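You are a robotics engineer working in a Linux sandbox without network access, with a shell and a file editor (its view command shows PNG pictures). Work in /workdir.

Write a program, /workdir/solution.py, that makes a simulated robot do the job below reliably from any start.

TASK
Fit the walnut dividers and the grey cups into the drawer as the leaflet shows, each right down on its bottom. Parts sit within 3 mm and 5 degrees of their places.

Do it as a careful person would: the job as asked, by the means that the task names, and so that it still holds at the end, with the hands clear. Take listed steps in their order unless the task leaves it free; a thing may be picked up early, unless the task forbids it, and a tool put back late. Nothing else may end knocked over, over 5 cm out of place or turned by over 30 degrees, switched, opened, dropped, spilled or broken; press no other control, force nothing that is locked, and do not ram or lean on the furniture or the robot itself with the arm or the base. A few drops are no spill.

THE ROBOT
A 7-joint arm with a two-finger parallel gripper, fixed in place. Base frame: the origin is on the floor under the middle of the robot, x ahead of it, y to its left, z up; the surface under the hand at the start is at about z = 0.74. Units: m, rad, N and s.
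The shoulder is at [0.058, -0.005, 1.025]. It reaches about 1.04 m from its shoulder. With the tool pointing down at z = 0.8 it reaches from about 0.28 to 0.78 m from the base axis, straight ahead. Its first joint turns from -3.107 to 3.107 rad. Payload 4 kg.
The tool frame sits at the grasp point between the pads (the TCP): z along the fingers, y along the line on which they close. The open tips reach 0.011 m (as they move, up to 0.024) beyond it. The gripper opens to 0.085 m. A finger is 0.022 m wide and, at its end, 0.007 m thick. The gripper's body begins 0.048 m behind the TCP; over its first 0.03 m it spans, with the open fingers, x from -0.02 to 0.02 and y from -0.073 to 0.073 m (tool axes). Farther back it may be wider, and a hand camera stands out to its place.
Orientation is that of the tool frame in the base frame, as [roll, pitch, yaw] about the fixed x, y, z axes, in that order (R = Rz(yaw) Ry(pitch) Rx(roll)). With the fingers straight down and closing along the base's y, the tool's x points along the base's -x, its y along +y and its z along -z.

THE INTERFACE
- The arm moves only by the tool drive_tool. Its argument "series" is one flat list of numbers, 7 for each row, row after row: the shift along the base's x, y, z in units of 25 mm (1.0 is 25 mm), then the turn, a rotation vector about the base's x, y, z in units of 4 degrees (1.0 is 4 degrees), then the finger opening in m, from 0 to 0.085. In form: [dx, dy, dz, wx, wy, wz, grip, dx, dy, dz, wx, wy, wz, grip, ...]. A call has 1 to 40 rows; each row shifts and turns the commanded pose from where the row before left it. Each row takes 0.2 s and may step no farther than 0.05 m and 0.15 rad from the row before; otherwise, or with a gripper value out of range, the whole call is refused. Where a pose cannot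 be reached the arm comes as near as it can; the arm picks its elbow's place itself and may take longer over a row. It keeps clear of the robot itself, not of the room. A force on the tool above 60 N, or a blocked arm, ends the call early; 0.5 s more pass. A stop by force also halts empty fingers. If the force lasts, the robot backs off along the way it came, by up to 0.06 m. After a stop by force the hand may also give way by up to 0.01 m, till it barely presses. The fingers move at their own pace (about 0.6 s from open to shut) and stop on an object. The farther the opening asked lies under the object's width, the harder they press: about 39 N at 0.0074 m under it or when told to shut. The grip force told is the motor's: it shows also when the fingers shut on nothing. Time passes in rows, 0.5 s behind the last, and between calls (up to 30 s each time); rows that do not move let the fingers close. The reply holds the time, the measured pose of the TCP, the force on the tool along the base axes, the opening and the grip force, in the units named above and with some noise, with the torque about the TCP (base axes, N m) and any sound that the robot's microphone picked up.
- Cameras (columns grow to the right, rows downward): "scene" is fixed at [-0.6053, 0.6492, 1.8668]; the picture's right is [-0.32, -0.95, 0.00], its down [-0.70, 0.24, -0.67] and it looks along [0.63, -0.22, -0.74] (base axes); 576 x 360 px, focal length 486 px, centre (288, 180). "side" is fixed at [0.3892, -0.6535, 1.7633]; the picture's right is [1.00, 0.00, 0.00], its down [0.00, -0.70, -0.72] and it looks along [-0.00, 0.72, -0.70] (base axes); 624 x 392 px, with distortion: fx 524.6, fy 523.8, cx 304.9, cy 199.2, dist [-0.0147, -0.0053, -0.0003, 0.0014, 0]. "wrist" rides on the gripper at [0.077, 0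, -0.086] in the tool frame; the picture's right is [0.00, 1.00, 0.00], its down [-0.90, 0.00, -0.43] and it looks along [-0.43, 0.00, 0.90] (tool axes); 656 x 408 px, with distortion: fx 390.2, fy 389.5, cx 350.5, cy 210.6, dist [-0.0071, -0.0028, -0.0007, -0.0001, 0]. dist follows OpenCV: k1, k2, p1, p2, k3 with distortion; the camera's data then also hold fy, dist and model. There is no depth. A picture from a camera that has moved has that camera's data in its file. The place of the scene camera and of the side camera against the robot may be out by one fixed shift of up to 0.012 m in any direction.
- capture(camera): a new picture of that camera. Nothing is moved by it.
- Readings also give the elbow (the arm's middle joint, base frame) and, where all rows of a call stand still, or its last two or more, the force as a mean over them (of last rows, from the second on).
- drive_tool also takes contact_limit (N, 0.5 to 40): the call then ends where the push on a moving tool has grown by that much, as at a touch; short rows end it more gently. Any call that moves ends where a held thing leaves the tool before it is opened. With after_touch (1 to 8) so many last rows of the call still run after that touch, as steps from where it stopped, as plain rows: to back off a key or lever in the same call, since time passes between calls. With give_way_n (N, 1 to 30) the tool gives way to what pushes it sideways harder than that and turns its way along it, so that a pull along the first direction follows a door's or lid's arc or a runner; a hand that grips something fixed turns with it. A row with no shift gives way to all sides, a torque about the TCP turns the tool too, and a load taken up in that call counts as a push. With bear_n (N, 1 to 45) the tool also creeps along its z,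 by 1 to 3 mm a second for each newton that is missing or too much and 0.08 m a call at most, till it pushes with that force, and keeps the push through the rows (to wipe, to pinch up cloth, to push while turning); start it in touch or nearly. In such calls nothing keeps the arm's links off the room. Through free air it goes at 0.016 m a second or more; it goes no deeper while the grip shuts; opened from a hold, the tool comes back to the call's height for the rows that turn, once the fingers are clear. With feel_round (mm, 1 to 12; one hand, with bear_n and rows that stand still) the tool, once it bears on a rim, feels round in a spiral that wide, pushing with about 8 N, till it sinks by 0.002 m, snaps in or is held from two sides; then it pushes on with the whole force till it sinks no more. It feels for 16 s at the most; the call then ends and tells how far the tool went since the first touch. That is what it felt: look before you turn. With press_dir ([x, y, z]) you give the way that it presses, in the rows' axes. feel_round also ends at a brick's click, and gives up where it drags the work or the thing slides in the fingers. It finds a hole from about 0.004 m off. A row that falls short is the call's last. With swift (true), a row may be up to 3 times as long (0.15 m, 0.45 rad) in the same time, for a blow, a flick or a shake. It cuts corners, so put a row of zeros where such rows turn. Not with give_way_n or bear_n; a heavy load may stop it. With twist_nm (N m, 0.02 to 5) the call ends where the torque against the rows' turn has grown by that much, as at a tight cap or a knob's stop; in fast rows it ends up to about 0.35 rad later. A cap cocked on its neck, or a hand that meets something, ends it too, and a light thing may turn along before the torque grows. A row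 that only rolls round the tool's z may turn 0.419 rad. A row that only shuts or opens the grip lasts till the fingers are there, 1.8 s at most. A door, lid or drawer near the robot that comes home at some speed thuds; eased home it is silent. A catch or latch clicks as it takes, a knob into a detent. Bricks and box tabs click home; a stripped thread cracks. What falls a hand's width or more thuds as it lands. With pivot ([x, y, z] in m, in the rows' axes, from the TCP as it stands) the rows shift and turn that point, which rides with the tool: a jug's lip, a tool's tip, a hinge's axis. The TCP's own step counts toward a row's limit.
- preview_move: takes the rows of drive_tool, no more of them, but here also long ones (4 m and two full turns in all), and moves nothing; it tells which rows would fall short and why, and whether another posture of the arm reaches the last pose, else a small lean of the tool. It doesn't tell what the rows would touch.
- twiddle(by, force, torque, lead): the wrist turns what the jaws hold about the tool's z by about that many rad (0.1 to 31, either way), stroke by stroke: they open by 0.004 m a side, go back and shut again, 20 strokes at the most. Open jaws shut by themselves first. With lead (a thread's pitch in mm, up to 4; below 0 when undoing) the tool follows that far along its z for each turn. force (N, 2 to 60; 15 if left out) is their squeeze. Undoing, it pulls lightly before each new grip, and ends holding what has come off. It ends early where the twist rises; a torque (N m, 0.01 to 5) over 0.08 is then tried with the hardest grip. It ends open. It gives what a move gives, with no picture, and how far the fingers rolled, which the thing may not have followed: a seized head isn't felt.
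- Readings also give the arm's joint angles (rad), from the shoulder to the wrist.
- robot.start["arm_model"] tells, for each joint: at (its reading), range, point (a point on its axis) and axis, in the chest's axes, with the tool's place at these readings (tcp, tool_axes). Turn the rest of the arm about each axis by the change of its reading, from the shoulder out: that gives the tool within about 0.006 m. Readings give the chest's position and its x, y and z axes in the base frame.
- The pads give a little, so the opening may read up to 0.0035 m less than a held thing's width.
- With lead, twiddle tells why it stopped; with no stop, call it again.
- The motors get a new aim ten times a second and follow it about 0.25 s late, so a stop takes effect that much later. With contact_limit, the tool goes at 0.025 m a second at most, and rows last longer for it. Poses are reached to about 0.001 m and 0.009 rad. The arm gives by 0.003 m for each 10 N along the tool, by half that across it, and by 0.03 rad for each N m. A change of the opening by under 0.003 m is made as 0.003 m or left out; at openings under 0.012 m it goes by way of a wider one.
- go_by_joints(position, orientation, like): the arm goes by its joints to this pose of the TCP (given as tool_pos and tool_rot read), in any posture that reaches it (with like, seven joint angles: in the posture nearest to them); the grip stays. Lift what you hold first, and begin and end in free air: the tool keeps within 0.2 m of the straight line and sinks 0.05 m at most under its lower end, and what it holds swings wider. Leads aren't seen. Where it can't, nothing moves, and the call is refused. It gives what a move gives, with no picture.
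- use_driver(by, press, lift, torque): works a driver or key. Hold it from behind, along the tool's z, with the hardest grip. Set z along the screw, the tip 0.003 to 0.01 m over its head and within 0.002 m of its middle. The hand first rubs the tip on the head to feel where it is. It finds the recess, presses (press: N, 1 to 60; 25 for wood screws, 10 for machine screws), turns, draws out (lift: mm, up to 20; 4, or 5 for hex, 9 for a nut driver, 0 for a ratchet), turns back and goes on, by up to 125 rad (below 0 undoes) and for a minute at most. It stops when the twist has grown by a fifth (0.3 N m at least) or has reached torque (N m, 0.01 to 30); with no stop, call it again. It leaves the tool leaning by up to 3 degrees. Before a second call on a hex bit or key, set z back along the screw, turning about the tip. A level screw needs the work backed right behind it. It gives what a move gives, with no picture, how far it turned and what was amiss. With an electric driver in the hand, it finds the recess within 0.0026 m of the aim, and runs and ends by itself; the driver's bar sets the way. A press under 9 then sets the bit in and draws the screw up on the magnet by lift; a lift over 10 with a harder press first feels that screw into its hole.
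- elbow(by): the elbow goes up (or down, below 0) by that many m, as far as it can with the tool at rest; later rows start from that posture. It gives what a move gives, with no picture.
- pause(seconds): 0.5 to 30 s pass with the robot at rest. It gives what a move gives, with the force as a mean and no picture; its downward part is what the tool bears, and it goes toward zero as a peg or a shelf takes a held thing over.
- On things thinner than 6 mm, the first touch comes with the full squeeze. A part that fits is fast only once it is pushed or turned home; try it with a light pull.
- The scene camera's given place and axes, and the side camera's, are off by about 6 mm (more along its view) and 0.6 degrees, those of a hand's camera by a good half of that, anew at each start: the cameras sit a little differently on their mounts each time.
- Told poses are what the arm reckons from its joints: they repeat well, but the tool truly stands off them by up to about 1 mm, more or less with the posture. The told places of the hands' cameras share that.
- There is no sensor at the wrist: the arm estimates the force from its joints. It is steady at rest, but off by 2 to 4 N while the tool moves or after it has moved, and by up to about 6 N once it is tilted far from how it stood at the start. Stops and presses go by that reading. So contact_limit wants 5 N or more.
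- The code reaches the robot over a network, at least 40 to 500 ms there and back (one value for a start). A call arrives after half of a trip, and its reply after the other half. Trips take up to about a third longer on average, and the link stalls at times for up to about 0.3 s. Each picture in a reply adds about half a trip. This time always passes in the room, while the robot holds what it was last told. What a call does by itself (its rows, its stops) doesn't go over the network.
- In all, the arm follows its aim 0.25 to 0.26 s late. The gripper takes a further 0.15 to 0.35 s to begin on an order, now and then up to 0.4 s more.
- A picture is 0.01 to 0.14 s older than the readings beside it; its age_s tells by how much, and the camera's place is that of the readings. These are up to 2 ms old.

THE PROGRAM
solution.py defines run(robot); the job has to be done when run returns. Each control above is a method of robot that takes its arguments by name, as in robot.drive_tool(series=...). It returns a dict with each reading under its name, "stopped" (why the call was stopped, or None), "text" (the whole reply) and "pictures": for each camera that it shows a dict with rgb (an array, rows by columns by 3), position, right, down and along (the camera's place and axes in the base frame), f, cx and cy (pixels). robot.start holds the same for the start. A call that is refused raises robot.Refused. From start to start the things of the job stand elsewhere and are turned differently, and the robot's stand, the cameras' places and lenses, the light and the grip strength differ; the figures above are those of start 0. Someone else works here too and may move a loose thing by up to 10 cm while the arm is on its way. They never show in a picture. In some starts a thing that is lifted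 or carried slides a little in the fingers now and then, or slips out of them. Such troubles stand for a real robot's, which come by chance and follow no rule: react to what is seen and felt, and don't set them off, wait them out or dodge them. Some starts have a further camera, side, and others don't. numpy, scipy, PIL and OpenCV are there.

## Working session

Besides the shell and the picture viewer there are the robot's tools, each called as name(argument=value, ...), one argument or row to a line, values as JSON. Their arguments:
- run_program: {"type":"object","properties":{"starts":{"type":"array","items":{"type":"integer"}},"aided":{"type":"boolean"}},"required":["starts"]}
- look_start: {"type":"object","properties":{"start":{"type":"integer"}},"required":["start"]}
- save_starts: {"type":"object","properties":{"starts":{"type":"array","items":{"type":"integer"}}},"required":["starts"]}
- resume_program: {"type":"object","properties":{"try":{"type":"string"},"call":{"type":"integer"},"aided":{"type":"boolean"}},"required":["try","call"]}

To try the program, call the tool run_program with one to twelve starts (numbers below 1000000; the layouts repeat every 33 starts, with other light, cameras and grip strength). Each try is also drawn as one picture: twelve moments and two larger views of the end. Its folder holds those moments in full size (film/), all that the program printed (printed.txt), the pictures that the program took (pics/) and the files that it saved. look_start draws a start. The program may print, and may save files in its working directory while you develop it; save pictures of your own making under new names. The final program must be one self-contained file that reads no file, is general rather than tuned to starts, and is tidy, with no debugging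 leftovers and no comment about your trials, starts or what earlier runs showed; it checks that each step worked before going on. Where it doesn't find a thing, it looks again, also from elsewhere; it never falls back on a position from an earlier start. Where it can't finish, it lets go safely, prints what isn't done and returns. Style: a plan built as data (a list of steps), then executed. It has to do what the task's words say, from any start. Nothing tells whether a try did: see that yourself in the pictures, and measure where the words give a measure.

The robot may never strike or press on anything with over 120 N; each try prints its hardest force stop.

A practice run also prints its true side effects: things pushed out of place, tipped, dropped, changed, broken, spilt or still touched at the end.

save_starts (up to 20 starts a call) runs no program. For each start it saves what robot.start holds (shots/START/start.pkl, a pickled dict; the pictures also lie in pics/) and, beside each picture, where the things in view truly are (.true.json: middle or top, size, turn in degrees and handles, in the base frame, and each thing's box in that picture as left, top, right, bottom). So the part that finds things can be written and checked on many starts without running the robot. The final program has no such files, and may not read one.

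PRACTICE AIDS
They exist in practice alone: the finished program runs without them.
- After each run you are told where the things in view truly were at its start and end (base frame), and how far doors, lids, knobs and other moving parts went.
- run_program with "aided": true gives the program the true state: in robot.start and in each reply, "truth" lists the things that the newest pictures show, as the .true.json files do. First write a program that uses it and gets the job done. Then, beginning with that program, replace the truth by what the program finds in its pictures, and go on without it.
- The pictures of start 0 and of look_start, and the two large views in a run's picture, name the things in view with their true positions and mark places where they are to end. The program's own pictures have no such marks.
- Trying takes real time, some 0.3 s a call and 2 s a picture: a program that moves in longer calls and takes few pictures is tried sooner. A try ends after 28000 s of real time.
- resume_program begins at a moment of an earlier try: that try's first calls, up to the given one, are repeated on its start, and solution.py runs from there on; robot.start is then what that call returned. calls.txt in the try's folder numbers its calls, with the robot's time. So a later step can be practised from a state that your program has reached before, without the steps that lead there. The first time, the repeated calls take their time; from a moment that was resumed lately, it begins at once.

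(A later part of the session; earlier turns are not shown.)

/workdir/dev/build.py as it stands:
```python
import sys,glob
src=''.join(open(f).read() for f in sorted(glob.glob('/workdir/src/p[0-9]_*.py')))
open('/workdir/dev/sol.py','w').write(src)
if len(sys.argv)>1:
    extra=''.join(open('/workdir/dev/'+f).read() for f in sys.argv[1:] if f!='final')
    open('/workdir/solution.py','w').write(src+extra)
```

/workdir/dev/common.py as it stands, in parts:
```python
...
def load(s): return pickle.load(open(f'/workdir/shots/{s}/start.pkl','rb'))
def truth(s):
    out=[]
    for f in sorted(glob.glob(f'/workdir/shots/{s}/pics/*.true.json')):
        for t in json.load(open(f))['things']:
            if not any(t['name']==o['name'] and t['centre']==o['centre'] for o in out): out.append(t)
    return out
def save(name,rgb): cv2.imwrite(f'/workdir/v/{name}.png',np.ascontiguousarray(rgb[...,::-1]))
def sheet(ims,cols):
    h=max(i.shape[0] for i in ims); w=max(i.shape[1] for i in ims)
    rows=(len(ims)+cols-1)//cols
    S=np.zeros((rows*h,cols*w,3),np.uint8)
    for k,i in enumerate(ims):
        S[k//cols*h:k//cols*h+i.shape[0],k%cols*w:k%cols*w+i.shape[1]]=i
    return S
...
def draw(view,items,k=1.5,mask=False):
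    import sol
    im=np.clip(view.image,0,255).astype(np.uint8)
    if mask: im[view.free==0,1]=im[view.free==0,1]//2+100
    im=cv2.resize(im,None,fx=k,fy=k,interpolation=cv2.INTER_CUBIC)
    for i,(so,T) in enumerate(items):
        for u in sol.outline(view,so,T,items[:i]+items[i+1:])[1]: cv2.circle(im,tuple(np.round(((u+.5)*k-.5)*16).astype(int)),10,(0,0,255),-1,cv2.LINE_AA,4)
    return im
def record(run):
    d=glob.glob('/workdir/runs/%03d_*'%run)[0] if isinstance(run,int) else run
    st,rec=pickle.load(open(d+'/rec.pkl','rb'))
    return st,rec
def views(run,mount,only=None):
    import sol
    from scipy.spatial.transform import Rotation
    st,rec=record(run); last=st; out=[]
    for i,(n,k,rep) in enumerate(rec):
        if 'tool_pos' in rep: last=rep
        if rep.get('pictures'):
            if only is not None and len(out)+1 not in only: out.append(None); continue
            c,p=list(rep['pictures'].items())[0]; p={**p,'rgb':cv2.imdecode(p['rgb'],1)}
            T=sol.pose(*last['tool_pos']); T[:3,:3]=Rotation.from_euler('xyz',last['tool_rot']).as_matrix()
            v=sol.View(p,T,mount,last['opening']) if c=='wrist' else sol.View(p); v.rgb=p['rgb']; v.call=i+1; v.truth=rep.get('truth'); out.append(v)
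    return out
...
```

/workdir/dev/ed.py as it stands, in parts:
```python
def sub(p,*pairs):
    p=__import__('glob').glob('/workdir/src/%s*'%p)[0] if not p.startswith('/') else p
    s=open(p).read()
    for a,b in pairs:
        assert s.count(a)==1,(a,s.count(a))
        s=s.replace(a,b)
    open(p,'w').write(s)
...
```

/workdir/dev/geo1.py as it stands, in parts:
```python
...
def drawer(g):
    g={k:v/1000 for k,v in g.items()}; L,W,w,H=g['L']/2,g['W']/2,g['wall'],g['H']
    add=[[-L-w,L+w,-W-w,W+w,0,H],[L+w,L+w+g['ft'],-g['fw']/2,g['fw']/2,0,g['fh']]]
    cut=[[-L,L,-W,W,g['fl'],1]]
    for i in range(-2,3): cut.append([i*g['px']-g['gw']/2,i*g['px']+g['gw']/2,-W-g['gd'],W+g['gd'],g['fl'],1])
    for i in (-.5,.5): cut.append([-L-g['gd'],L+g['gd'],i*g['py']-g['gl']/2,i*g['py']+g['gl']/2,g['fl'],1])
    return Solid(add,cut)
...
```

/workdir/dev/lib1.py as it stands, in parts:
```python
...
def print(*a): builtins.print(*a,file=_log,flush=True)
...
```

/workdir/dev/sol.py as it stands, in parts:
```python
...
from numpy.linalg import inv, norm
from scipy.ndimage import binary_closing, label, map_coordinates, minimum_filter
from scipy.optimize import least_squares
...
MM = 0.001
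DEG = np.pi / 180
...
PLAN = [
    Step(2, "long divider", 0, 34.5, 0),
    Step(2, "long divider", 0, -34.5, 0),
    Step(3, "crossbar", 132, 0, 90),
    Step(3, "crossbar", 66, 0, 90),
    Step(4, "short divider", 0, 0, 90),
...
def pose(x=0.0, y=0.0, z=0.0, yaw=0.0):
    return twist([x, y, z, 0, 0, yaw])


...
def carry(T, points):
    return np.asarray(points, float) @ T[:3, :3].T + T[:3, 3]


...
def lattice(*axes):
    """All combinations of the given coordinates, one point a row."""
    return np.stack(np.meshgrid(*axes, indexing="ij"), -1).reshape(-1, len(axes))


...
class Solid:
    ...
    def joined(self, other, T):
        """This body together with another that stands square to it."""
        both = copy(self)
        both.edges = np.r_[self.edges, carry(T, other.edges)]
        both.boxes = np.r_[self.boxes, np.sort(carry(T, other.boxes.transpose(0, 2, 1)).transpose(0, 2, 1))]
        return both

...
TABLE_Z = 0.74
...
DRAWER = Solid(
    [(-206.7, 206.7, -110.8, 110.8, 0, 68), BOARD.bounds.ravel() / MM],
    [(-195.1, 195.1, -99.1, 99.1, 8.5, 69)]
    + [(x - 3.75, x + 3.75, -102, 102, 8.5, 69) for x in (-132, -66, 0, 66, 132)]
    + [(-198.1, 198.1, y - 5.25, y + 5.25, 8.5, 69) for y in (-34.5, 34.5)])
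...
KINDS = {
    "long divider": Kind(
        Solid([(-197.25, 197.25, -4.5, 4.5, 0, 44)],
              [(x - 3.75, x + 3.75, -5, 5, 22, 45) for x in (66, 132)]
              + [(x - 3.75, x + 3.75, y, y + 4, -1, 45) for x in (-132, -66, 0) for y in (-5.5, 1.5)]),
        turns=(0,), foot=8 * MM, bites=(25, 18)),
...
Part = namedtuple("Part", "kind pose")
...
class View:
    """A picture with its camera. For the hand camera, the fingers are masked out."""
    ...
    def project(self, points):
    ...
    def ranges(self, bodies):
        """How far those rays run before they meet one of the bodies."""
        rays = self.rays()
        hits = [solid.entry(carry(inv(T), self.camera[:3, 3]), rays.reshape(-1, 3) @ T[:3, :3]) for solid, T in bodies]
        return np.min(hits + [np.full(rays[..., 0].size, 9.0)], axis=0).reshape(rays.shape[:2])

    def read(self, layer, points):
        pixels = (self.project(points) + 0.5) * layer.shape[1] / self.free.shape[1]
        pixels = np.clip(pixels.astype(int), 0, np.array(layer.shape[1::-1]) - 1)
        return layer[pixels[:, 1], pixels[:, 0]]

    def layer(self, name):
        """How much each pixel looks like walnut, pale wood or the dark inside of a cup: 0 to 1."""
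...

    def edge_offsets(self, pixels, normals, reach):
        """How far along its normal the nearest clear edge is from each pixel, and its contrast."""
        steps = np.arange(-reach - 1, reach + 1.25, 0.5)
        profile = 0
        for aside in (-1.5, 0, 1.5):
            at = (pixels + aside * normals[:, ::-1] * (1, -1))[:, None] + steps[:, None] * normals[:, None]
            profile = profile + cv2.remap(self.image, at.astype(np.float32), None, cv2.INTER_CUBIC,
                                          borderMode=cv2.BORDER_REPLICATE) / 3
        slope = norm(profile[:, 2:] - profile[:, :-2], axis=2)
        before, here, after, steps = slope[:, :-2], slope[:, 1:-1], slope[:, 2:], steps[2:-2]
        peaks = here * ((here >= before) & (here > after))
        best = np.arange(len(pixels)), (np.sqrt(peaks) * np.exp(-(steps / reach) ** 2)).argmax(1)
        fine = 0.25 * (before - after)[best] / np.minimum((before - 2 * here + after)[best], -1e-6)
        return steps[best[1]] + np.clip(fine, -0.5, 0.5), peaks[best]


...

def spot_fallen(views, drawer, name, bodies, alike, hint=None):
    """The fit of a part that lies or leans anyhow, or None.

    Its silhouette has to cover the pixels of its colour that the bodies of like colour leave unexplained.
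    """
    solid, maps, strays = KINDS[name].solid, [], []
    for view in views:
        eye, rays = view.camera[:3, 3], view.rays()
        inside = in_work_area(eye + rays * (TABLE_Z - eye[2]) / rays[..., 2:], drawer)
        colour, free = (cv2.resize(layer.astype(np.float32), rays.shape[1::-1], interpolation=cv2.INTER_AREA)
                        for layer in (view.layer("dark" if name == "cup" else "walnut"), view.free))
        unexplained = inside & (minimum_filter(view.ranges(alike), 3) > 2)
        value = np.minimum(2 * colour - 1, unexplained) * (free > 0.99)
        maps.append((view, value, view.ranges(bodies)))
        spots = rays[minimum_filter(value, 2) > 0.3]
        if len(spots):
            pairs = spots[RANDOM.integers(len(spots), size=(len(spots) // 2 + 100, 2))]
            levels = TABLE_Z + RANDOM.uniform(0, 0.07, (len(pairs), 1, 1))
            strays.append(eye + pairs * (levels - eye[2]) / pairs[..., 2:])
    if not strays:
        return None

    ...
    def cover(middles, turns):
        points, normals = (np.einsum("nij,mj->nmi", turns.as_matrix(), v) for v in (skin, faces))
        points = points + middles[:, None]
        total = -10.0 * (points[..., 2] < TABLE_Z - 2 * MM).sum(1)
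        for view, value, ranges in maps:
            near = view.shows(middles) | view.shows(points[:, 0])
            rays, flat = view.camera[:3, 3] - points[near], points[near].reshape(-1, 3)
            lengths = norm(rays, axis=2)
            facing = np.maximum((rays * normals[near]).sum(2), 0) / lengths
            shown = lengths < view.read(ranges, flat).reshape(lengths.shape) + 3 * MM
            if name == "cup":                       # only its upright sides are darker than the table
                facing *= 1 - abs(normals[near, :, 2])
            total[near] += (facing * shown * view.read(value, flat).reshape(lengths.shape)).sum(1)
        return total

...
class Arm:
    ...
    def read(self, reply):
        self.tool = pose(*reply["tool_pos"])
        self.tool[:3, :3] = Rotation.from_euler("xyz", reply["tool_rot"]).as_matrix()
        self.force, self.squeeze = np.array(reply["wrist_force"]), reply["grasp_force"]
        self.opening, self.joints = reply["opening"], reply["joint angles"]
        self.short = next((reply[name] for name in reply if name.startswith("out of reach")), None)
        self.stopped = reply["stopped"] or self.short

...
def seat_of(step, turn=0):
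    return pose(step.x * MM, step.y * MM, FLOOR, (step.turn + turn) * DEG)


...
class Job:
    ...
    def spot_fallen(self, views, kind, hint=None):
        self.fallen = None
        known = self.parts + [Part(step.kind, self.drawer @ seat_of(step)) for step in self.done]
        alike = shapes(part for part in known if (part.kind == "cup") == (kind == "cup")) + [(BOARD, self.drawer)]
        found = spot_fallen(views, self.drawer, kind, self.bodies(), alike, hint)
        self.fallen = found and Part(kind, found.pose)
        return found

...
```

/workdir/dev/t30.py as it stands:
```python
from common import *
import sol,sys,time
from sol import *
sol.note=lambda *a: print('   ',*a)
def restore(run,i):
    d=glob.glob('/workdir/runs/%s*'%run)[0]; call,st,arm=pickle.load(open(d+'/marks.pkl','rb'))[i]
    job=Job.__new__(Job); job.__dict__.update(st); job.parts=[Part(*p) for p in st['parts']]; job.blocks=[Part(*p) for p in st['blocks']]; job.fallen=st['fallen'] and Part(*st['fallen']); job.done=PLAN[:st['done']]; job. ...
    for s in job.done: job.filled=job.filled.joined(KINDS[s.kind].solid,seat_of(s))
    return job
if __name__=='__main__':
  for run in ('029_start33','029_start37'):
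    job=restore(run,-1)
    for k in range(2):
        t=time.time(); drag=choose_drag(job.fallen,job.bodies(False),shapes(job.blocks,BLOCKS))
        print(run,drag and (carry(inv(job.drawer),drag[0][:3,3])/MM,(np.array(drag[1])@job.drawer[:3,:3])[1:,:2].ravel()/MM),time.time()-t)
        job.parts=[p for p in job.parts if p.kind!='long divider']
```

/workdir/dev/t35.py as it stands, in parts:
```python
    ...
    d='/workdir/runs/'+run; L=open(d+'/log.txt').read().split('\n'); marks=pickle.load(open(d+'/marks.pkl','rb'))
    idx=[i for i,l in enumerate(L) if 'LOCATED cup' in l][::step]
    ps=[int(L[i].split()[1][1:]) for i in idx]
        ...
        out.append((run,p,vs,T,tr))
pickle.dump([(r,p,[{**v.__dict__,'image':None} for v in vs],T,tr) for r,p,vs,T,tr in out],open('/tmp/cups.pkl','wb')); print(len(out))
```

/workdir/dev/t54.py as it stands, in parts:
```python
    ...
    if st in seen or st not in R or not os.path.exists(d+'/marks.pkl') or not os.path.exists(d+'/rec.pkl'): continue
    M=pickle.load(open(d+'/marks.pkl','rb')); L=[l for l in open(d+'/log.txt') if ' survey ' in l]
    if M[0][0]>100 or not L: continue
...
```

```bash
cd /workdir/dev; cat > t57.py <<'E'
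# collect the close looks at cups into one set
from t30 import *
sol.note=lambda *a:None
cases=[]
for d in sorted(glob.glob('/workdir/runs/0[234]*')):
    run=d.split('/')[-1]
    try: L=open(d+'/log.txt').read().split('\n')
    except: continue
    ev=[(int(l.split()[0][1:]),int(l.split()[1][1:])) for l in L if ' LOCATED cup' in l and 'TRUE' in l]
    if not ev: continue
    try: M=pickle.load(open(d+'/marks.pkl','rb'))
    except: continue
    vs=views(d,M[-1][2]['mount'],{p-k for c,p in ev for k in range(3)}); last=None; n=0
    for c,p in ev:
        i=max(i for i,m in enumerate(M) if m[0]<=c); job=restore(run,i); V=vs[p-3:p]
        if PLAN[len(job.done)].kind!='cup': continue
        cups=[]
        for v in V:
            cups+=[t for t in v.truth if 'cup' in t['name'] and all(norm(np.subtract(t['centre'],o['centre']))>0.01 for o in cups)]
        if not cups: continue
        aim=lambda t:sum(norm(v.project(np.array([t['centre']]))[0]-v.centre) for v in V)
        seats=[carry(job.drawer@seat_of(s),[0,0,.029]) for s in job.done if s.kind=='cup']
        cups=[t for t in cups if all(norm(s-t['centre'])>0.01 for s in seats)]
        if not cups: continue
        t=min(cups,key=aim)
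        if aim(t)>500: continue
        same=last is not None and norm(np.subtract(t['centre'],last))<0.004
        n=n+1 if same else 0; last=t['centre']
        if n>1: continue
        job.parts=[Part('cup',pose(*o['centre'][:2],TABLE_Z,o['yaw']*DEG)) for o in cups if o is not t and o['tilt']<3]
        job.fallen=None
        known=job.parts+[Part(s.kind,job.drawer@seat_of(s)) for s in job.done]
        for v in V: v.image=v.image.astype(np.float16); del v.rgb
        cases.append(dict(name='%s:%d'%(run,p),views=V,drawer=job.drawer,done=len(job.done),parts=[tuple(x) for x in job.parts],blocks=[tuple(b) for b in job.blocks],truth=t))
        print(cases[-1]['name'],t['tilt'],(carry(inv(job.drawer),t['centre'])/MM).round())
pickle.dump(cases,open('cups.pkl','wb')); print(len(cases))
E
python3 t57.py; ls -la cups.pkl
```

```text
032_start34:217 90 [-340.  222.   28.]
032_start34:230 90 [-341.  221.   28.]
032_start39:223 90 [-485.  189.   28.]
032_start39:236 90 [-485.  188.   28.]
032_start41:257 90 [-552.  243.   28.]
032_start41:272 180 [-404.  -64.   29.]
033_start34:157 90 [-337.  215.   28.]
033_start34:161 90 [330.  31.  28.]
033_start34:178 90 [330.  31.  28.]
033_start34:244 90 [333.  27.  28.]
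033_start34:261 90 [329.  31.  28.]
033_start34:276 90 [329.  30.  28.]
033_start34:293 90 [332.  28.  28.]
033_start36:316 90 [-356.  255.   28.]
033_start36:320 90 [391.  24.  28.]
033_start38:409 90 [-349. -101.   28.]
033_start38:430 90 [-109.  195.   28.]
033_start38:433 90 [-109.  195.   28.]
033_start38:448 90 [-59. 162.  28.]
033_start38:452 90 [-332.  -23.   28.]
033_start38:456 90 [-332.  -23.   28.]
033_start38:561 90 [-400.  250.   28.]
033_start38:565 90 [-331.  -25.   28.]
033_start38:569 90 [-331.  -23.   28.]
033_start38:605 90 [-386.  -78.   28.]
033_start38:609 90 [-386.  -79.   28.]
033_start38:613 90 [-386.  -24.   28.]
033_start38:617 90 [-386.  -78.   28.]
033_start38:621 90 [-386.  -79.   28.]
033_start38:649 90 [-332.  -23.   28.]
033_start38:664 90 [-342.   -2.   28.]
033_start38:685 180 [-331.  -25.   29.]
033_start38:702 90 [-331.  -25.   28.]
033_start39:765 90 [-357.  165.   28.]
033_start39:769 90 [441. -80.  28.]
033_start39:773 90 [442. -79.  28.]
033_start39:781 90 [386. -77.  28.]
033_start39:785 90 [442. -79.  28.]
033_start39:789 90 [441. -78.  28.]
033_start39:805 90 [387. -77.  28.]
033_start39:809 90 [442. -79.  28.]
033_start39:813 90 [442. -78.  28.]
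033_start39:897 90 [386. -78.  28.]
033_start39:901 90 [440. -80.  28.]
033_start39:905 90 [272. 188.  34.]
033_start39:909 90 [441. -79.  28.]
033_start39:925 90 [274. 197.  34.]
033_start39:929 90 [274. 197.  34.]
037_start50:162 90 [-531.   37.   28.]
037_start50:166 90 [330. 141.  28.]
037_start51:160 0 [-476.  -30.   29.]
037_start51:163 0 [-476.  -30.   29.]
037_start51:213 90 [277. 195.  28.]
037_start52:269 67 [ -4. 154.  43.]
042_start13:169 0 [-294. -126.   29.]
042_start13:172 0 [-294. -126.   29.]
042_start15:150 90 [-306.  176.   29.]
042_start15:154 90 [-331.  -78.   29.]
042_start19:178 0 [-414.   22.   29.]
042_start19:181 0 [-414.   22.   29.]
042_start19:251 0 [-385.  196.   28.]
042_start19:254 0 [-385.  196.   28.]
042_start29:150 32 [163.   1.  68.]
042_start29:153 32 [163.   1.  68.]
042_start4:217 0 [-278.  272.   29.]
042_start4:220 0 [-278.  272.   29.]
042_start4:260 0 [-275.  281.   29.]
042_start4:263 0 [-275.  281.   29.]
042_start7:180 90 [-427.   18.   29.]
69
-rw-r--r-- 1 agent agent 388488644 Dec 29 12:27 cups.pkl
```

```bash
cd /workdir/dev; python3 - <<'E'
import pickle,numpy as np,sol,os
C=pickle.load(open('cups.pkl','rb')); os.makedirs('cups',exist_ok=True)
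for i,c in enumerate(C): pickle.dump(c,open('cups/%02d.pkl'%i,'wb'))
E
rm cups.pkl
cat > t58.py <<'E'
# the cup finder on the collected close looks
from common import *
import sol,sys,time
from sol import *
sol.note=lambda *a:None
def case(f):
    c=pickle.load(open(f,'rb'))
    for v in c['views']: v.image=v.image.astype(np.float32)
    job=Job.__new__(Job); job.drawer=c['drawer']; job.parts=[Part(*p) for p in c['parts']]; job.blocks=[Part(*p) for p in c['blocks']]; job.fallen=None; job.done=PLAN[:c['done']]; job.filled=DRAWER
    for s in job.done: job.filled=job.filled.joined(KINDS[s.kind].solid,seat_of(s))
    return c,job
def one(f):
    c,job=case(f); t=c['truth']; t0=time.time()
    r=job.spot_fallen(c['views'],'cup')
    if not r: return c['name'],t['tilt'],0,99,0,0
    return c['name'],t['tilt'],r.match,norm(carry(r.pose,KINDS['cup'].solid.middle)-t['centre'])/MM,np.degrees(np.arccos(np.clip(r.pose[2,2],-1,1))),time.time()-t0
if __name__=='__main__':
    from multiprocessing import Pool
    cv2.setNumThreads(1)
    fs=sorted(glob.glob('cups/*.pkl')); fs=[fs[int(a)] for a in sys.argv[1:]] or fs
    R=Pool(2).map(one,fs,1); good=0
    for f,(n,tt,m,e,tilt,dt) in zip(fs,R):
        ok=e<4 and abs(tt-tilt)<12; acc=m>0.48; good+=ok and acc
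        if not(ok and acc) or len(fs)<20: print(f[5:7],n,'true',tt,'match %.2f err %.0f tilt %.0f'%(m,e,tilt),'WRONG+ACCEPTED'*(acc and not ok))
    print(good,'of',len(R),'time %.1f'%np.mean([r[5] for r in R]))
E
export OMP_NUM_THREADS=1 OPENBLAS_NUM_THREADS=1; time python3 t58.py
```

```text
05 032_start41:272 true 180 match 0.66 err 2 tilt 91 WRONG+ACCEPTED
31 033_start38:685 true 180 match 0.64 err 1 tilt 90 WRONG+ACCEPTED
50 037_start51:160 true 0 match 0.27 err 28 tilt 18 
51 037_start51:163 true 0 match 0.21 err 33 tilt 11 
53 037_start52:269 true 67 match 0.23 err 17 tilt 14 
54 042_start13:169 true 0 match 0.30 err 28 tilt 14 
55 042_start13:172 true 0 match 0.25 err 43 tilt 6 
58 042_start19:178 true 0 match 0.11 err 31 tilt 19 
59 042_start19:181 true 0 match 0.12 err 43 tilt 12 
60 042_start19:251 true 0 match 0.11 err 42 tilt 6 
61 042_start19:254 true 0 match 0.08 err 53 tilt 3 
62 042_start29:150 true 32 match 0.22 err 25 tilt 26 
63 042_start29:153 true 32 match 0.26 err 36 tilt 19 
64 042_start4:217 true 0 match 0.28 err 28 tilt 24 
65 042_start4:220 true 0 match 0.27 err 34 tilt 17 
66 042_start4:260 true 0 match 0.33 err 41 tilt 8 
67 042_start4:263 true 0 match 0.29 err 33 tilt 19 
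52 of 69 time 4.7
real	2m44.737s
user	4m34.905s
sys	0m37.589s
```

```bash
cd /workdir/dev; cat ed.py; python3 - <<'E'
from ed import sub
sub('p2',('''            if name == "cup":                       # only its upright sides are darker than the table
                facing *= 1 - abs(normals[near, :, 2])
''','''            if name == "cup":                       # only its mouth and its upright sides are darker than the table
                facing *= np.maximum(1 - abs(normals[near, :, 2]), faces[:, 2])
'''))
E
python3 build.py; export OMP_NUM_THREADS=1 OPENBLAS_NUM_THREADS=1; time python3 t58.py
```

```text
def sub(p,*pairs):
    p=__import__('glob').glob('/workdir/src/%s*'%p)[0] if not p.startswith('/') else p
    s=open(p).read()
    for a,b in pairs:
        assert s.count(a)==1,(a,s.count(a))
        s=s.replace(a,b)
    open(p,'w').write(s)
def between(p,a,b,new):
    p=__import__('glob').glob('/workdir/src/%s*'%p)[0]
    s=open(p).read(); assert s.count(a)==1,(a,s.count(a)); i=s.index(a); j=s.index(b,i) if b else len(s)
    open(p,'w').write(s[:i]+new+s[j:])
05 032_start41:272 true 180 match 0.72 err 3 tilt 94 WRONG+ACCEPTED
31 033_start38:685 true 180 match 0.64 err 1 tilt 90 WRONG+ACCEPTED
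50 037_start51:160 true 0 match 0.35 err 2 tilt 1 
53 037_start52:269 true 67 match 0.28 err 11 tilt 11 
62 042_start29:150 true 32 match 0.25 err 19 tilt 33 
63 042_start29:153 true 32 match 0.25 err 25 tilt 57 
66 042_start4:260 true 0 match 0.19 err 30 tilt 20 
62 of 69 time 4.6
real	2m41.937s
user	4m30.301s
sys	0m32.382s
```

```bash
cd /workdir/dev; cat > t59.py <<'E'
from t58 import *
ims=[]
for a in sys.argv[1:]:
    c,job=case('cups/%02d.pkl'%int(a)); r=job.spot_fallen(c['views'],'cup')
    ims+=[draw(v,[(KINDS['cup'].solid,r.pose)],0.8) for v in c['views']]
    if len(sys.argv)<4: ims+=[cv2.resize((np.dstack([v.layer('walnut'),v.layer('pale'),v.layer('dark')])*255).astype(np.uint8),None,fx=.8,fy=.8) for v in c['views']]
save('c',sheet(ims,3))
E
python3 t59.py 62 53
```

```text
(no output)
```

View /workdir/v/c.png

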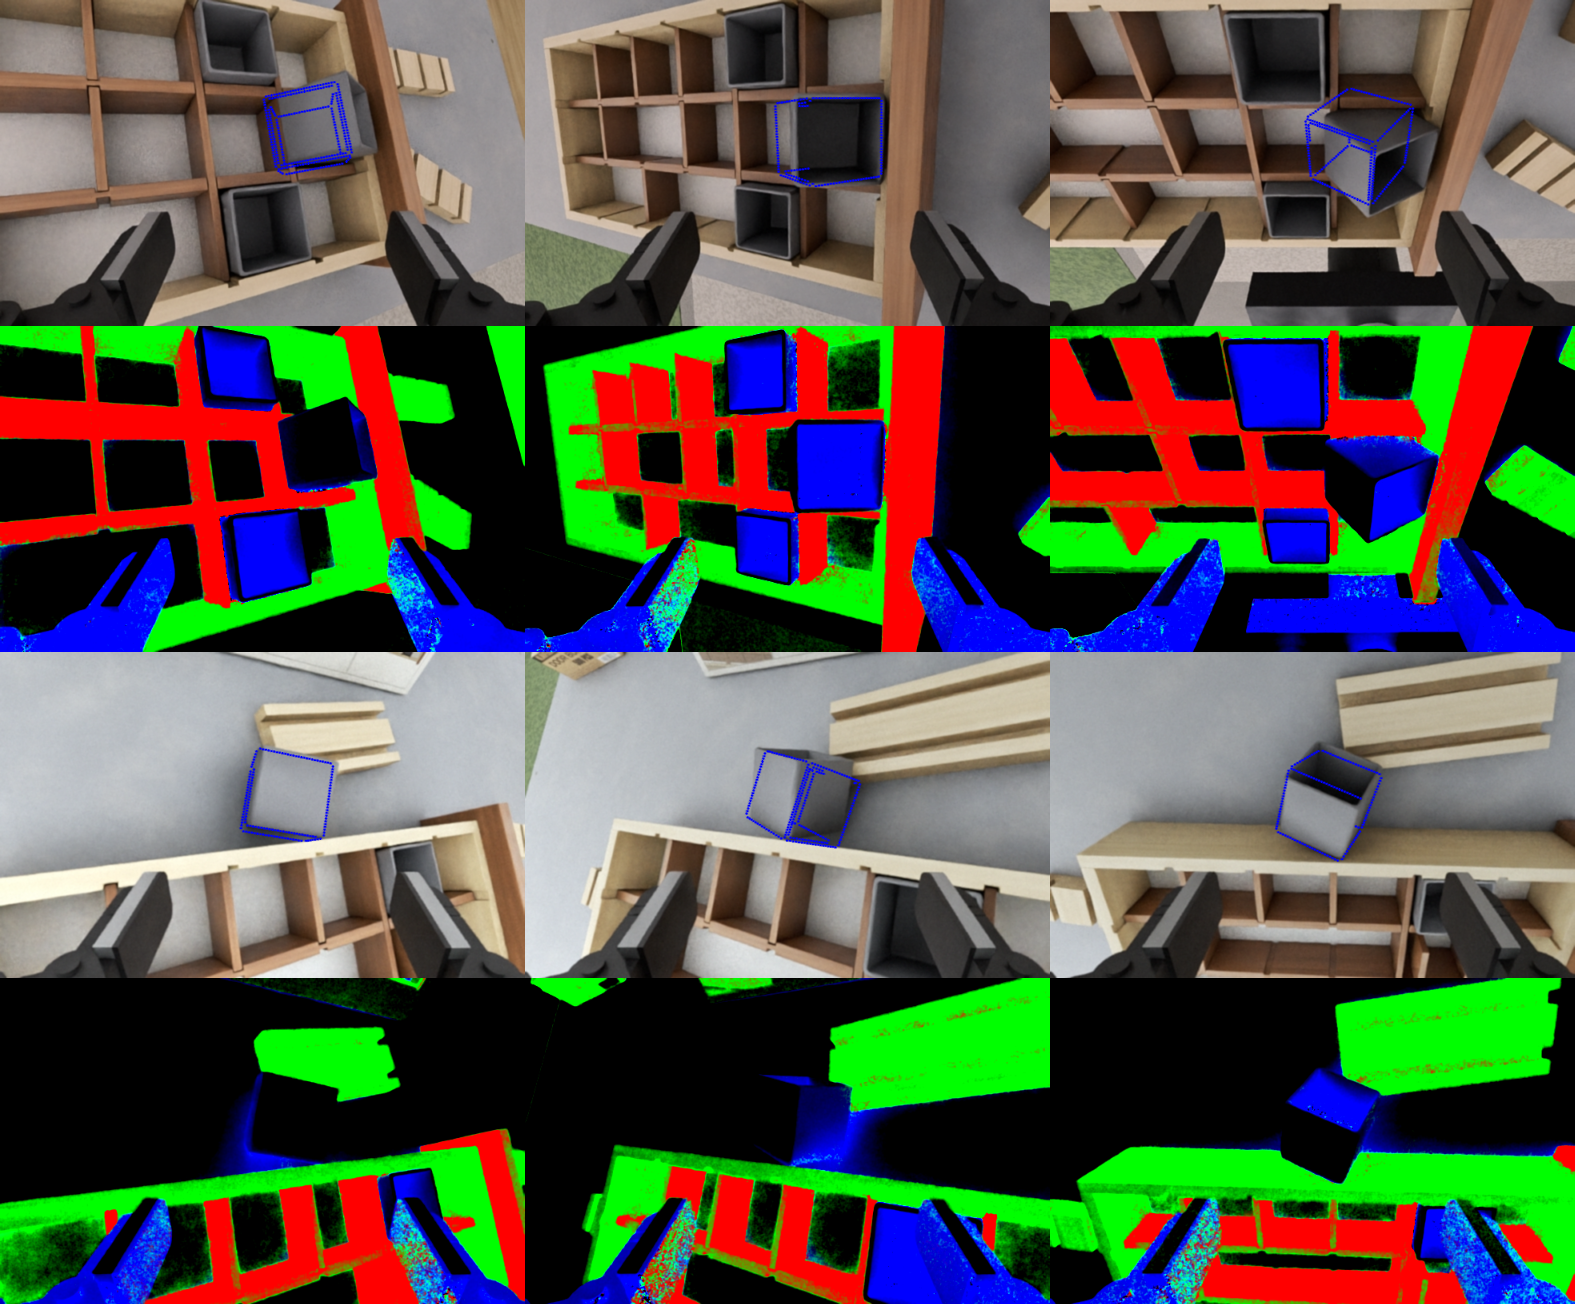

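```bash
cd /workdir/dev; python3 - <<'E'
from ed import sub
sub('p1',('from scipy.ndimage import binary_closing, label,','from scipy.ndimage import binary_closing, gaussian_filter, label,'))
sub('p2',('''    def edge_offsets(self''','''    def grain(self):
        """The direction of the edges round each pixel, as a complex number with the doubled angle."""
        down, right = np.gradient(self.image, axis=(0, 1))
        field = ((down - 1j * right) ** 2).sum(2)
        return gaussian_filter(field / (abs(field) + GP[0]), GP[1]) * self.free

    def edge_offsets(self'''),
('''def spot_fallen(views''','''GP = [15, 3, 10, 1]
def edge_score(view, grain, ranges, size, middles, turns):
    """How well the visible edges of boxes of this size lie along the picture's grain."""
    signs = np.repeat([s for s in lattice(*[(-1, 0, 1)] * 3) if abs(s).sum() == 2], 6, 0)
    wire = (signs / 2 + (signs == 0) * np.resize(np.linspace(-0.4, 0.4, 6), 72)[:, None]) * size
    points, ahead = ((middles[:, None] + np.einsum("nij,mj->nmi", turns.as_matrix(), v)).reshape(-1, 3)
                     for v in (wire, wire + MM * (signs == 0)))
    eye = view.camera[:3, 3]
    shown = (turns.inv().apply(eye - middles)[:, None] * signs > size / 2).any(2).ravel()
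    shown &= norm(points - eye, axis=1) < view.read(ranges, points) + 3 * MM
    angles = np.angle((view.project(ahead) - view.project(points)) @ (1, 1j))
    return (shown * (view.read(grain, points) * np.exp(-2j * angles)).real).reshape(-1, 72).sum(1)


def spot_fallen(views'''),
('maps.append((view, value, view.ranges(bodies)))','maps.append((view, value, view.ranges(bodies), view.grain()))'),
('for view, value, ranges in maps:','for view, value, ranges, grain in maps:'),
('''faces[:, 2])
''','''faces[:, 2]) * GP[3]
                total += GP[2] * edge_score(view, grain, ranges, solid.size, middles, turns)
'''))
sub('/workdir/dev/t58.py',("sol.note=lambda *a:None\n","sol.note=lambda *a:None\nimport os\nif 'GP' in os.environ: sol.GP[:]=eval(os.environ['GP'])\n"))
E
python3 build.py; export OMP_NUM_THREADS=1 OPENBLAS_NUM_THREADS=1; for g in 15,3,1,1 15,3,3,1 15,3,10,1; do echo $g; GP=$g python3 t58.py 5 31 50 51 53 62 63 66 53 62 63 66; done
```

```text
15,3,1,1
05 032_start41:272 true 180 match 0.61 err 2 tilt 91 WRONG+ACCEPTED
31 033_start38:685 true 180 match 0.64 err 1 tilt 90 WRONG+ACCEPTED
50 037_start51:160 true 0 match 0.68 err 1 tilt 1 
51 037_start51:163 true 0 match 0.67 err 1 tilt 0 
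53 037_start52:269 true 67 match 0.42 err 9 tilt 75 
62 042_start29:150 true 32 match 0.56 err 2 tilt 33 
63 042_start29:153 true 32 match 0.33 err 12 tilt 37 
66 042_start4:260 true 0 match 0.58 err 1 tilt 1 
53 037_start52:269 true 67 match 0.62 err 2 tilt 67 
62 042_start29:150 true 32 match 0.30 err 19 tilt 29 
63 042_start29:153 true 32 match 0.34 err 11 tilt 36 
66 042_start4:260 true 0 match 0.58 err 1 tilt 0 
6 of 12 time 5.7
15,3,3,1
05 032_start41:272 true 180 match 0.61 err 2 tilt 91 WRONG+ACCEPTED
31 033_start38:685 true 180 match 0.65 err 1 tilt 90 WRONG+ACCEPTED
50 037_start51:160 true 0 match 0.68 err 1 tilt 1 
51 037_start51:163 true 0 match 0.67 err 1 tilt 0 
53 037_start52:269 true 67 match 0.62 err 2 tilt 67 
62 042_start29:150 true 32 match 0.56 err 2 tilt 33 
63 042_start29:153 true 32 match 0.54 err 2 tilt 33 
66 042_start4:260 true 0 match 0.58 err 1 tilt 0 
53 037_start52:269 true 67 match 0.63 err 2 tilt 67 
62 042_start29:150 true 32 match 0.56 err 2 tilt 33 
63 042_start29:153 true 32 match 0.55 err 2 tilt 33 
66 042_start4:260 true 0 match 0.58 err 1 tilt 0 
10 of 12 time 5.6
15,3,10,1
05 032_start41:272 true 180 match 0.66 err 2 tilt 91 WRONG+ACCEPTED
31 033_start38:685 true 180 match 0.63 err 1 tilt 90 WRONG+ACCEPTED
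50 037_start51:160 true 0 match 0.68 err 1 tilt 1 
51 037_start51:163 true 0 match 0.67 err 1 tilt 0 
53 037_start52:269 true 67 match 0.62 err 2 tilt 67 
62 042_start29:150 true 32 match 0.55 err 2 tilt 33 
63 042_start29:153 true 32 match 0.56 err 2 tilt 34 
66 042_start4:260 true 0 match 0.58 err 1 tilt 0 
53 037_start52:269 true 67 match 0.62 err 2 tilt 67 
62 042_start29:150 true 32 match 0.56 err 2 tilt 33 
63 042_start29:153 true 32 match 0.55 err 2 tilt 33 
66 042_start4:260 true 0 match 0.58 err 1 tilt 0 
10 of 12 time 5.7
```

```bash
cd /workdir/dev; python3 - <<'E'
from common import *
print({(t['name'],tuple(t['size'])) for t in truth(0)})
E
cat > t60.py <<'E'
# collect all searches for fallen parts (wide and close) that have a truth
from t30 import *
import os,re,ast
sol.note=lambda *a:None
os.makedirs('falls',exist_ok=True); N=0
def kind_of(t):
    if 'block' in t['name'] or 'drawer' in t['name']: return None
    return next((k for k in KINDS if abs(max(t['size'])-KINDS[k].solid.size.max())<0.002 and abs(min(t['size'])-KINDS[k].solid.size.min())<0.002),None)
for d in sorted(glob.glob('/workdir/runs/0[234]*')):
    run=d.split('/')[-1]
    try: L=open(d+'/log.txt').read().split('\n'); M=pickle.load(open(d+'/marks.pkl','rb'))
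    except: continue
    if not any('TRUE' in l for l in L) or int(run[:3])<28: continue
    ev=[]; sv=None
    for l in L:
        w=l.split()
        if len(w)<3 or w[0][0]!='#': continue
        if w[2]=='survey' and '[' in l: sv=(int(w[1][1:]),ast.literal_eval(l[l.index('['):]))
        if w[2]=='fallen' and sv:
            p=int(w[1][1:]); ev.append((int(w[0][1:]),p,12 if p-sv[0]==2 else 3,sv[1]))
    if not ev: continue
    st,rec=record(d); pics=[]; last=st
    for n,k,rep in rec:
        if 'tool_pos' in rep: last=rep
        if rep.get('pictures'): pics.append((list(rep['pictures'].items())[0],last,rep.get('truth')))
    seen={}
    for c,p,n,listed in ev:
        ms=[i for i,m in enumerate(M) if m[0]<=c]
        if not ms: continue
        job=restore(run,ms[-1]); kind=PLAN[len(job.done)].kind; P=pics[p-n:p]
        if len(P)<n or any(x[0][0]!='wrist' for x in P): continue
        things=[]
        for x in P: things+=[t for t in x[2] or [] if kind_of(t) and all(norm(np.subtract(t['centre'],o['centre']))>0.005 for o in things)]
        seats=[carry(job.drawer@seat_of(s),KINDS[s.kind].solid.middle) for s in job.done]
        things=[t for t in things if all(norm(s-t['centre'])>0.006 for s in seats)]
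        known=[t for t in things if t['tilt'] in (0,1,2,178,179,180) and any(k==kind_of(t)[:2] and norm(carry(inv(job.drawer),t['centre'])[:2]/MM-(x,y))<12 for k,x,y in listed)]
        rest=[t for t in things if kind_of(t)==kind and not any(t is k for k in known)]
        if len(rest)!=1: continue
        t=rest[0]; key=(n,tuple(np.round(np.array(t['centre'])/0.01)),round(t['tilt']/20))
        if key in seen: continue
        seen[key]=1
        parts=[]
        for k in known:
            S=KINDS[kind_of(k)].solid; yaw=k['yaw']*DEG+(np.pi/2 if k['size'][1]>k['size'][0]+0.002 else 0)
            parts.append((kind_of(k),pose(*k['centre'][:2],k['centre'][2]-S.middle[2],yaw)))
        pickle.dump(dict(name='%s:%d'%(run,p),kind=kind,pics=[(x[0][1],{a:x[1][a] for a in('tool_pos','tool_rot','opening')}) for x in P],mount=M[-1][2]['mount'],drawer=job.drawer,done=len(job.done),parts=parts,blocks=[tuple(b) for b in job.blocks],truth=t),open('falls/%s_%s_%03d.pkl'%(kind[:2],'w' if n>3 else 'c',N),'wb')); N+=1
E
rm -rf cups falls; python3 t60.py; ls falls | cut -c1-4 | uniq -c; du -sh falls
```

```text
{('wide slotted block', (0.13, 0.05, 0.022)), ('long divider', (0.395, 0.009, 0.044)), ('notched crossbar', (0.006, 0.202, 0.044)), ('square cup', (0.057, 0.057, 0.058)), ('grooved drawer', (0.433, 0.248, 0.092)), ('short divider', (0.006, 0.065, 0.044))}
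     32 cr_c
     19 cr_w
     40 cu_c
     27 cu_w
     41 lo_c
     18 lo_w
     30 sh_c
     25 sh_w
551M	falls
```

```bash
cd /workdir/dev; python3 - <<'E'
from ed import sub
sub('p2',('''faces[:, 2]) * GP[3]
                total += GP[2] * edge_score(view, grain, ranges, solid.size, middles, turns)
''','''faces[:, 2])
            if GP[2]:
                total[near] += GP[2] * edge_score(view, grain, ranges, solid.size, middles[near], turns[near]) if near.any() else 0
'''))
E
python3 build.py; cat > t61.py <<'E'
# the finder of fallen parts on the collected looks: t61.py GLOB GP...
from common import *
import sol,sys,time,os
from sol import *
sol.note=lambda *a:None
def case(f):
    c=pickle.load(open(f,'rb')); c['views']=[]
    for p,last in c['pics']:
        T=pose(*last['tool_pos']); T[:3,:3]=Rotation.from_euler('xyz',last['tool_rot']).as_matrix()
        c['views'].append(View({**p,'rgb':cv2.imdecode(p['rgb'],1)},T,c['mount'],last['opening']))
    job=Job.__new__(Job); job.drawer=c['drawer']; job.parts=[Part(*p) for p in c['parts']]; job.blocks=[Part(*p) for p in c['blocks']]; job.fallen=None; job.done=PLAN[:c['done']]; job.filled=DRAWER
    for s in job.done: job.filled=job.filled.joined(KINDS[s.kind].solid,seat_of(s))
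    return c,job
def one(a):
    f,gp=a
    if gp: sol.GP[:]=gp
    c,job=case(f); t=c['truth']; t0=time.time(); K=KINDS[c['kind']]
    r=job.spot_fallen(c['views'],c['kind'])
    if not r: return False,False,'%s %s none'%(f[6:-4],c['name']),0
    e=norm(carry(r.pose,K.solid.middle)-t['centre'])/MM; tilt=np.degrees(np.arccos(np.clip(r.pose[2,2],-1,1))); dt=abs(tilt-t['tilt'])
    if c['kind']=='short divider' or t['tilt']>150: dt=min(dt,abs(180-tilt-t['tilt']))
    wide=len(c['views'])>3; ok=e<40 if wide else e<4 and dt<12; acc=wide or r.match>K.match+0.06
    return ok,acc,'%s %s true %d: match %.2f err %.0f tilt %.0f %s'%(f[6:-4],c['name'],t['tilt'],r.match,e,tilt,'WRONG+ACCEPTED'*int(acc and not ok and not wide)),time.time()-t0
if __name__=='__main__':
    from multiprocessing import Pool
    cv2.setNumThreads(1)
    fs=sorted(sum((glob.glob('falls/%s.pkl'%g) for g in sys.argv[1].split(',')),[]))
    for gp in sys.argv[2:] or ['None']:
        R=Pool(2).map(one,[(f,eval(gp)) for f in fs],1)
        for ok,acc,s,dt in R:
            if not(ok and acc): print('  ',s)
        print(gp,':',sum(r[0] and r[1] for r in R),'of',len(R),'time %.1f'%np.mean([r[3] for r in R]),flush=True)
E
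export OMP_NUM_THREADS=1 OPENBLAS_NUM_THREADS=1; time python3 t61.py 'cu_w*' 15,3,0 15,3,3 15,3,8
```

```text
   cu_w_059 033_start36:292 true 90: match 0.29 err 695 tilt 15 
   cu_w_225 042_start4:257 true 0: match 0.47 err 50 tilt 16 
15,3,0 : 25 of 27 time 7.4
15,3,3 : 27 of 27 time 9.6
   cu_w_080 033_start38:558 true 90: match 0.52 err 503 tilt 18 
15,3,8 : 26 of 27 time 9.0
real	6m3.498s
user	10m25.955s
sys	0m30.924s
```

```bash
cd /workdir/dev; export OMP_NUM_THREADS=1 OPENBLAS_NUM_THREADS=1; (python3 t61.py 'cu_c*' 15,3,3; python3 t61.py 'sh_*,cr_*,lo_*' 15,3,0 15,3,1 15,3,3) > t61.out 2>&1; cat t61.out
```

```text
Still running in the background as job /tmp/bash_jobs.1000/fe3ce4ecf06d (pid 8456).
```

```bash
cat /workdir/dev/t61.out; cat /tmp/bash_jobs.1000/fe3ce4ecf06d/rc 2>/dev/null; pgrep -af t61.py | head
```

```text
   cu_c_006 032_start34:214 none
   cu_c_024 032_start39:220 none
   cu_c_031 032_start41:254 none
   cu_c_032 032_start41:269 none
   cu_c_060 033_start36:295 true 90: match 0.34 err 697 tilt 16 
   cu_c_087 033_start38:685 true 180: match 0.64 err 1 tilt 90 WRONG+ACCEPTED
15,3,3 : 34 of 40 time 5.1
   cr_c_003 032_start34:68 none
   cr_c_012 032_start35:74 none
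   cr_c_013 032_start35:87 none
   cr_c_021 032_start39:68 none
   cr_c_030 032_start41:163 none
   cr_c_056 033_start36:97 true 17: match 0.46 err 14 tilt 147 
   cr_c_162 037_start50:56 true 90: match 0.46 err 4 tilt 102 
   lo_c_000 029_start33:115 true 55: match 0.81 err 9 tilt 124 WRONG+ACCEPTED
   lo_c_001 029_start37:92 true 90: match 0.73 err 8 tilt 89 WRONG+ACCEPTED
   lo_c_002 032_start34:43 true 0: match 0.79 err 34 tilt 8 WRONG+ACCEPTED
   lo_c_009 032_start35:27 true 90: match 0.45 err 74 tilt 104 
   lo_c_010 032_start35:40 true 90: match 0.75 err 43 tilt 87 WRONG+ACCEPTED
   lo_c_011 032_start35:47 true 90: match 0.86 err 66 tilt 91 WRONG+ACCEPTED
   lo_c_016 032_start38:39 true 0: match 0.76 err 20 tilt 20 WRONG+ACCEPTED
   lo_c_017 032_start38:89 true 0: match 0.90 err 22 tilt 6 WRONG+ACCEPTED
   lo_c_019 032_start38:139 true 0: match 0.79 err 18 tilt 5 WRONG+ACCEPTED
   lo_c_020 032_start39:39 true 0: match 0.56 err 46 tilt 18 
   lo_c_025 032_start41:27 true 33: match 0.35 err 114 tilt 39 
   lo_c_026 032_start41:82 true 90: match 0.84 err 9 tilt 99 WRONG+ACCEPTED
   lo_c_027 032_start41:95 true 90: match 0.68 err 16 tilt 90 WRONG+ACCEPTED
   lo_c_028 032_start41:108 true 90: match 0.47 err 132 tilt 75 
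   lo_c_029 032_start41:141 true 90: match 0.85 err 66 tilt 93 WRONG+ACCEPTED
   lo_c_033 032_start42:27 true 90: match 0.34 err 62 tilt 91 
   lo_c_034 032_start42:138 true 90: match 0.64 err 23 tilt 82 
   lo_c_035 032_start42:151 true 90: match 0.78 err 9 tilt 91 WRONG+ACCEPTED
   lo_c_054 033_start36:66 true 90: match 0.86 err 67 tilt 92 WRONG+ACCEPTED
   lo_c_089 033_start39:32 true 56: match 0.64 err 6 tilt 69 
   lo_c_113 033_start41:32 true 30: match 0.54 err 16 tilt 66 
   lo_c_151 036_start48:66 true 90: match 0.84 err 66 tilt 90 WRONG+ACCEPTED
   lo_w_191 037_start54:57 true 0: match 0.64 err 59 tilt 1 
   sh_c_070 033_start38:229 true 90: match 0.53 err 17 tilt 99 
   sh_c_096 033_start39:353 true 34: match 0.37 err 28 tilt 93 
   sh_c_098 033_start39:371 true 40: match 0.60 err 80 tilt 99 
   sh_c_100 033_start39:403 true 91: match 0.53 err 6 tilt 87 
   sh_c_101 033_start39:449 true 90: match 0.49 err 69 tilt 117 
   sh_c_179 037_start52:90 true 90: match 0.40 err 16 tilt 32 
   sh_c_188 037_start53:180 true 90: match 0.72 err 12 tilt 2 WRONG+ACCEPTED
   sh_w_097 033_start39:368 true 40: match 0.71 err 81 tilt 101 
   sh_w_102 033_start39:467 true 90: match 0.69 err 86 tilt 54 
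15,3,0 : 126 of 165 time 5.5
```

```bash
cd /workdir/dev; grep -v "029_\|032_" t61.out | awk 'f{print} /^15,3,0/{f=1}'; grep "^15" t61.out; for i in 0 1 3; do awk -v k="15,3,$i" '/^15,3/{ if($1==k && $5>100) print k, n, w; n=0; w=0; next} !/029_|032_/{n++; if(/WRONG/) w++}' t61.out; done
```

```text
   cr_c_039 033_start34:62 true 90: match 0.57 err 12 tilt 55 
   lo_c_094 033_start39:73 true 90: match 0.83 err 66 tilt 87 WRONG+ACCEPTED
   lo_c_113 033_start41:32 true 30: match 0.59 err 4 tilt 42 
   sh_c_070 033_start38:229 true 90: match 0.61 err 19 tilt 88 
   sh_c_096 033_start39:353 true 34: match 0.60 err 74 tilt 90 
   sh_c_098 033_start39:371 true 40: match 0.49 err 74 tilt 99 
   sh_c_101 033_start39:449 true 90: match 0.51 err 74 tilt 53 
   sh_w_097 033_start39:368 true 40: match 0.67 err 73 tilt 70 
   sh_w_102 033_start39:467 true 90: match 0.76 err 81 tilt 54 
15,3,1 : 133 of 165 time 7.0
   cr_c_039 033_start34:62 true 90: match 0.68 err 25 tilt 12 
   cr_c_144 036_start47:91 true 90: match 0.53 err 24 tilt 171 
   lo_c_150 036_start48:62 true 90: match 0.73 err 6 tilt 89 WRONG+ACCEPTED
   lo_c_151 036_start48:66 true 90: match 0.84 err 66 tilt 90 WRONG+ACCEPTED
   sh_c_070 033_start38:229 true 90: match 0.50 err 21 tilt 103 
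   sh_c_096 033_start39:353 true 34: match 0.58 err 73 tilt 89 
   sh_c_098 033_start39:371 true 40: match 0.39 err 67 tilt 106 
   sh_c_101 033_start39:449 true 90: match 0.73 err 85 tilt 53 WRONG+ACCEPTED
   sh_c_188 037_start53:180 true 90: match 0.62 err 7 tilt 65 
   sh_c_229 042_start7:92 true 90: match 0.65 err 28 tilt 174 
   sh_w_097 033_start39:368 true 40: match 0.57 err 65 tilt 90 
   sh_w_102 033_start39:467 true 90: match 0.75 err 81 tilt 54 
15,3,3 : 127 of 165 time 6.7
15,3,3 : 34 of 40 time 5.1
15,3,0 : 126 of 165 time 5.5
15,3,1 : 133 of 165 time 7.0
15,3,3 : 127 of 165 time 6.7
15,3,0 16 3
15,3,1 9 1
15,3,3 12 3
```

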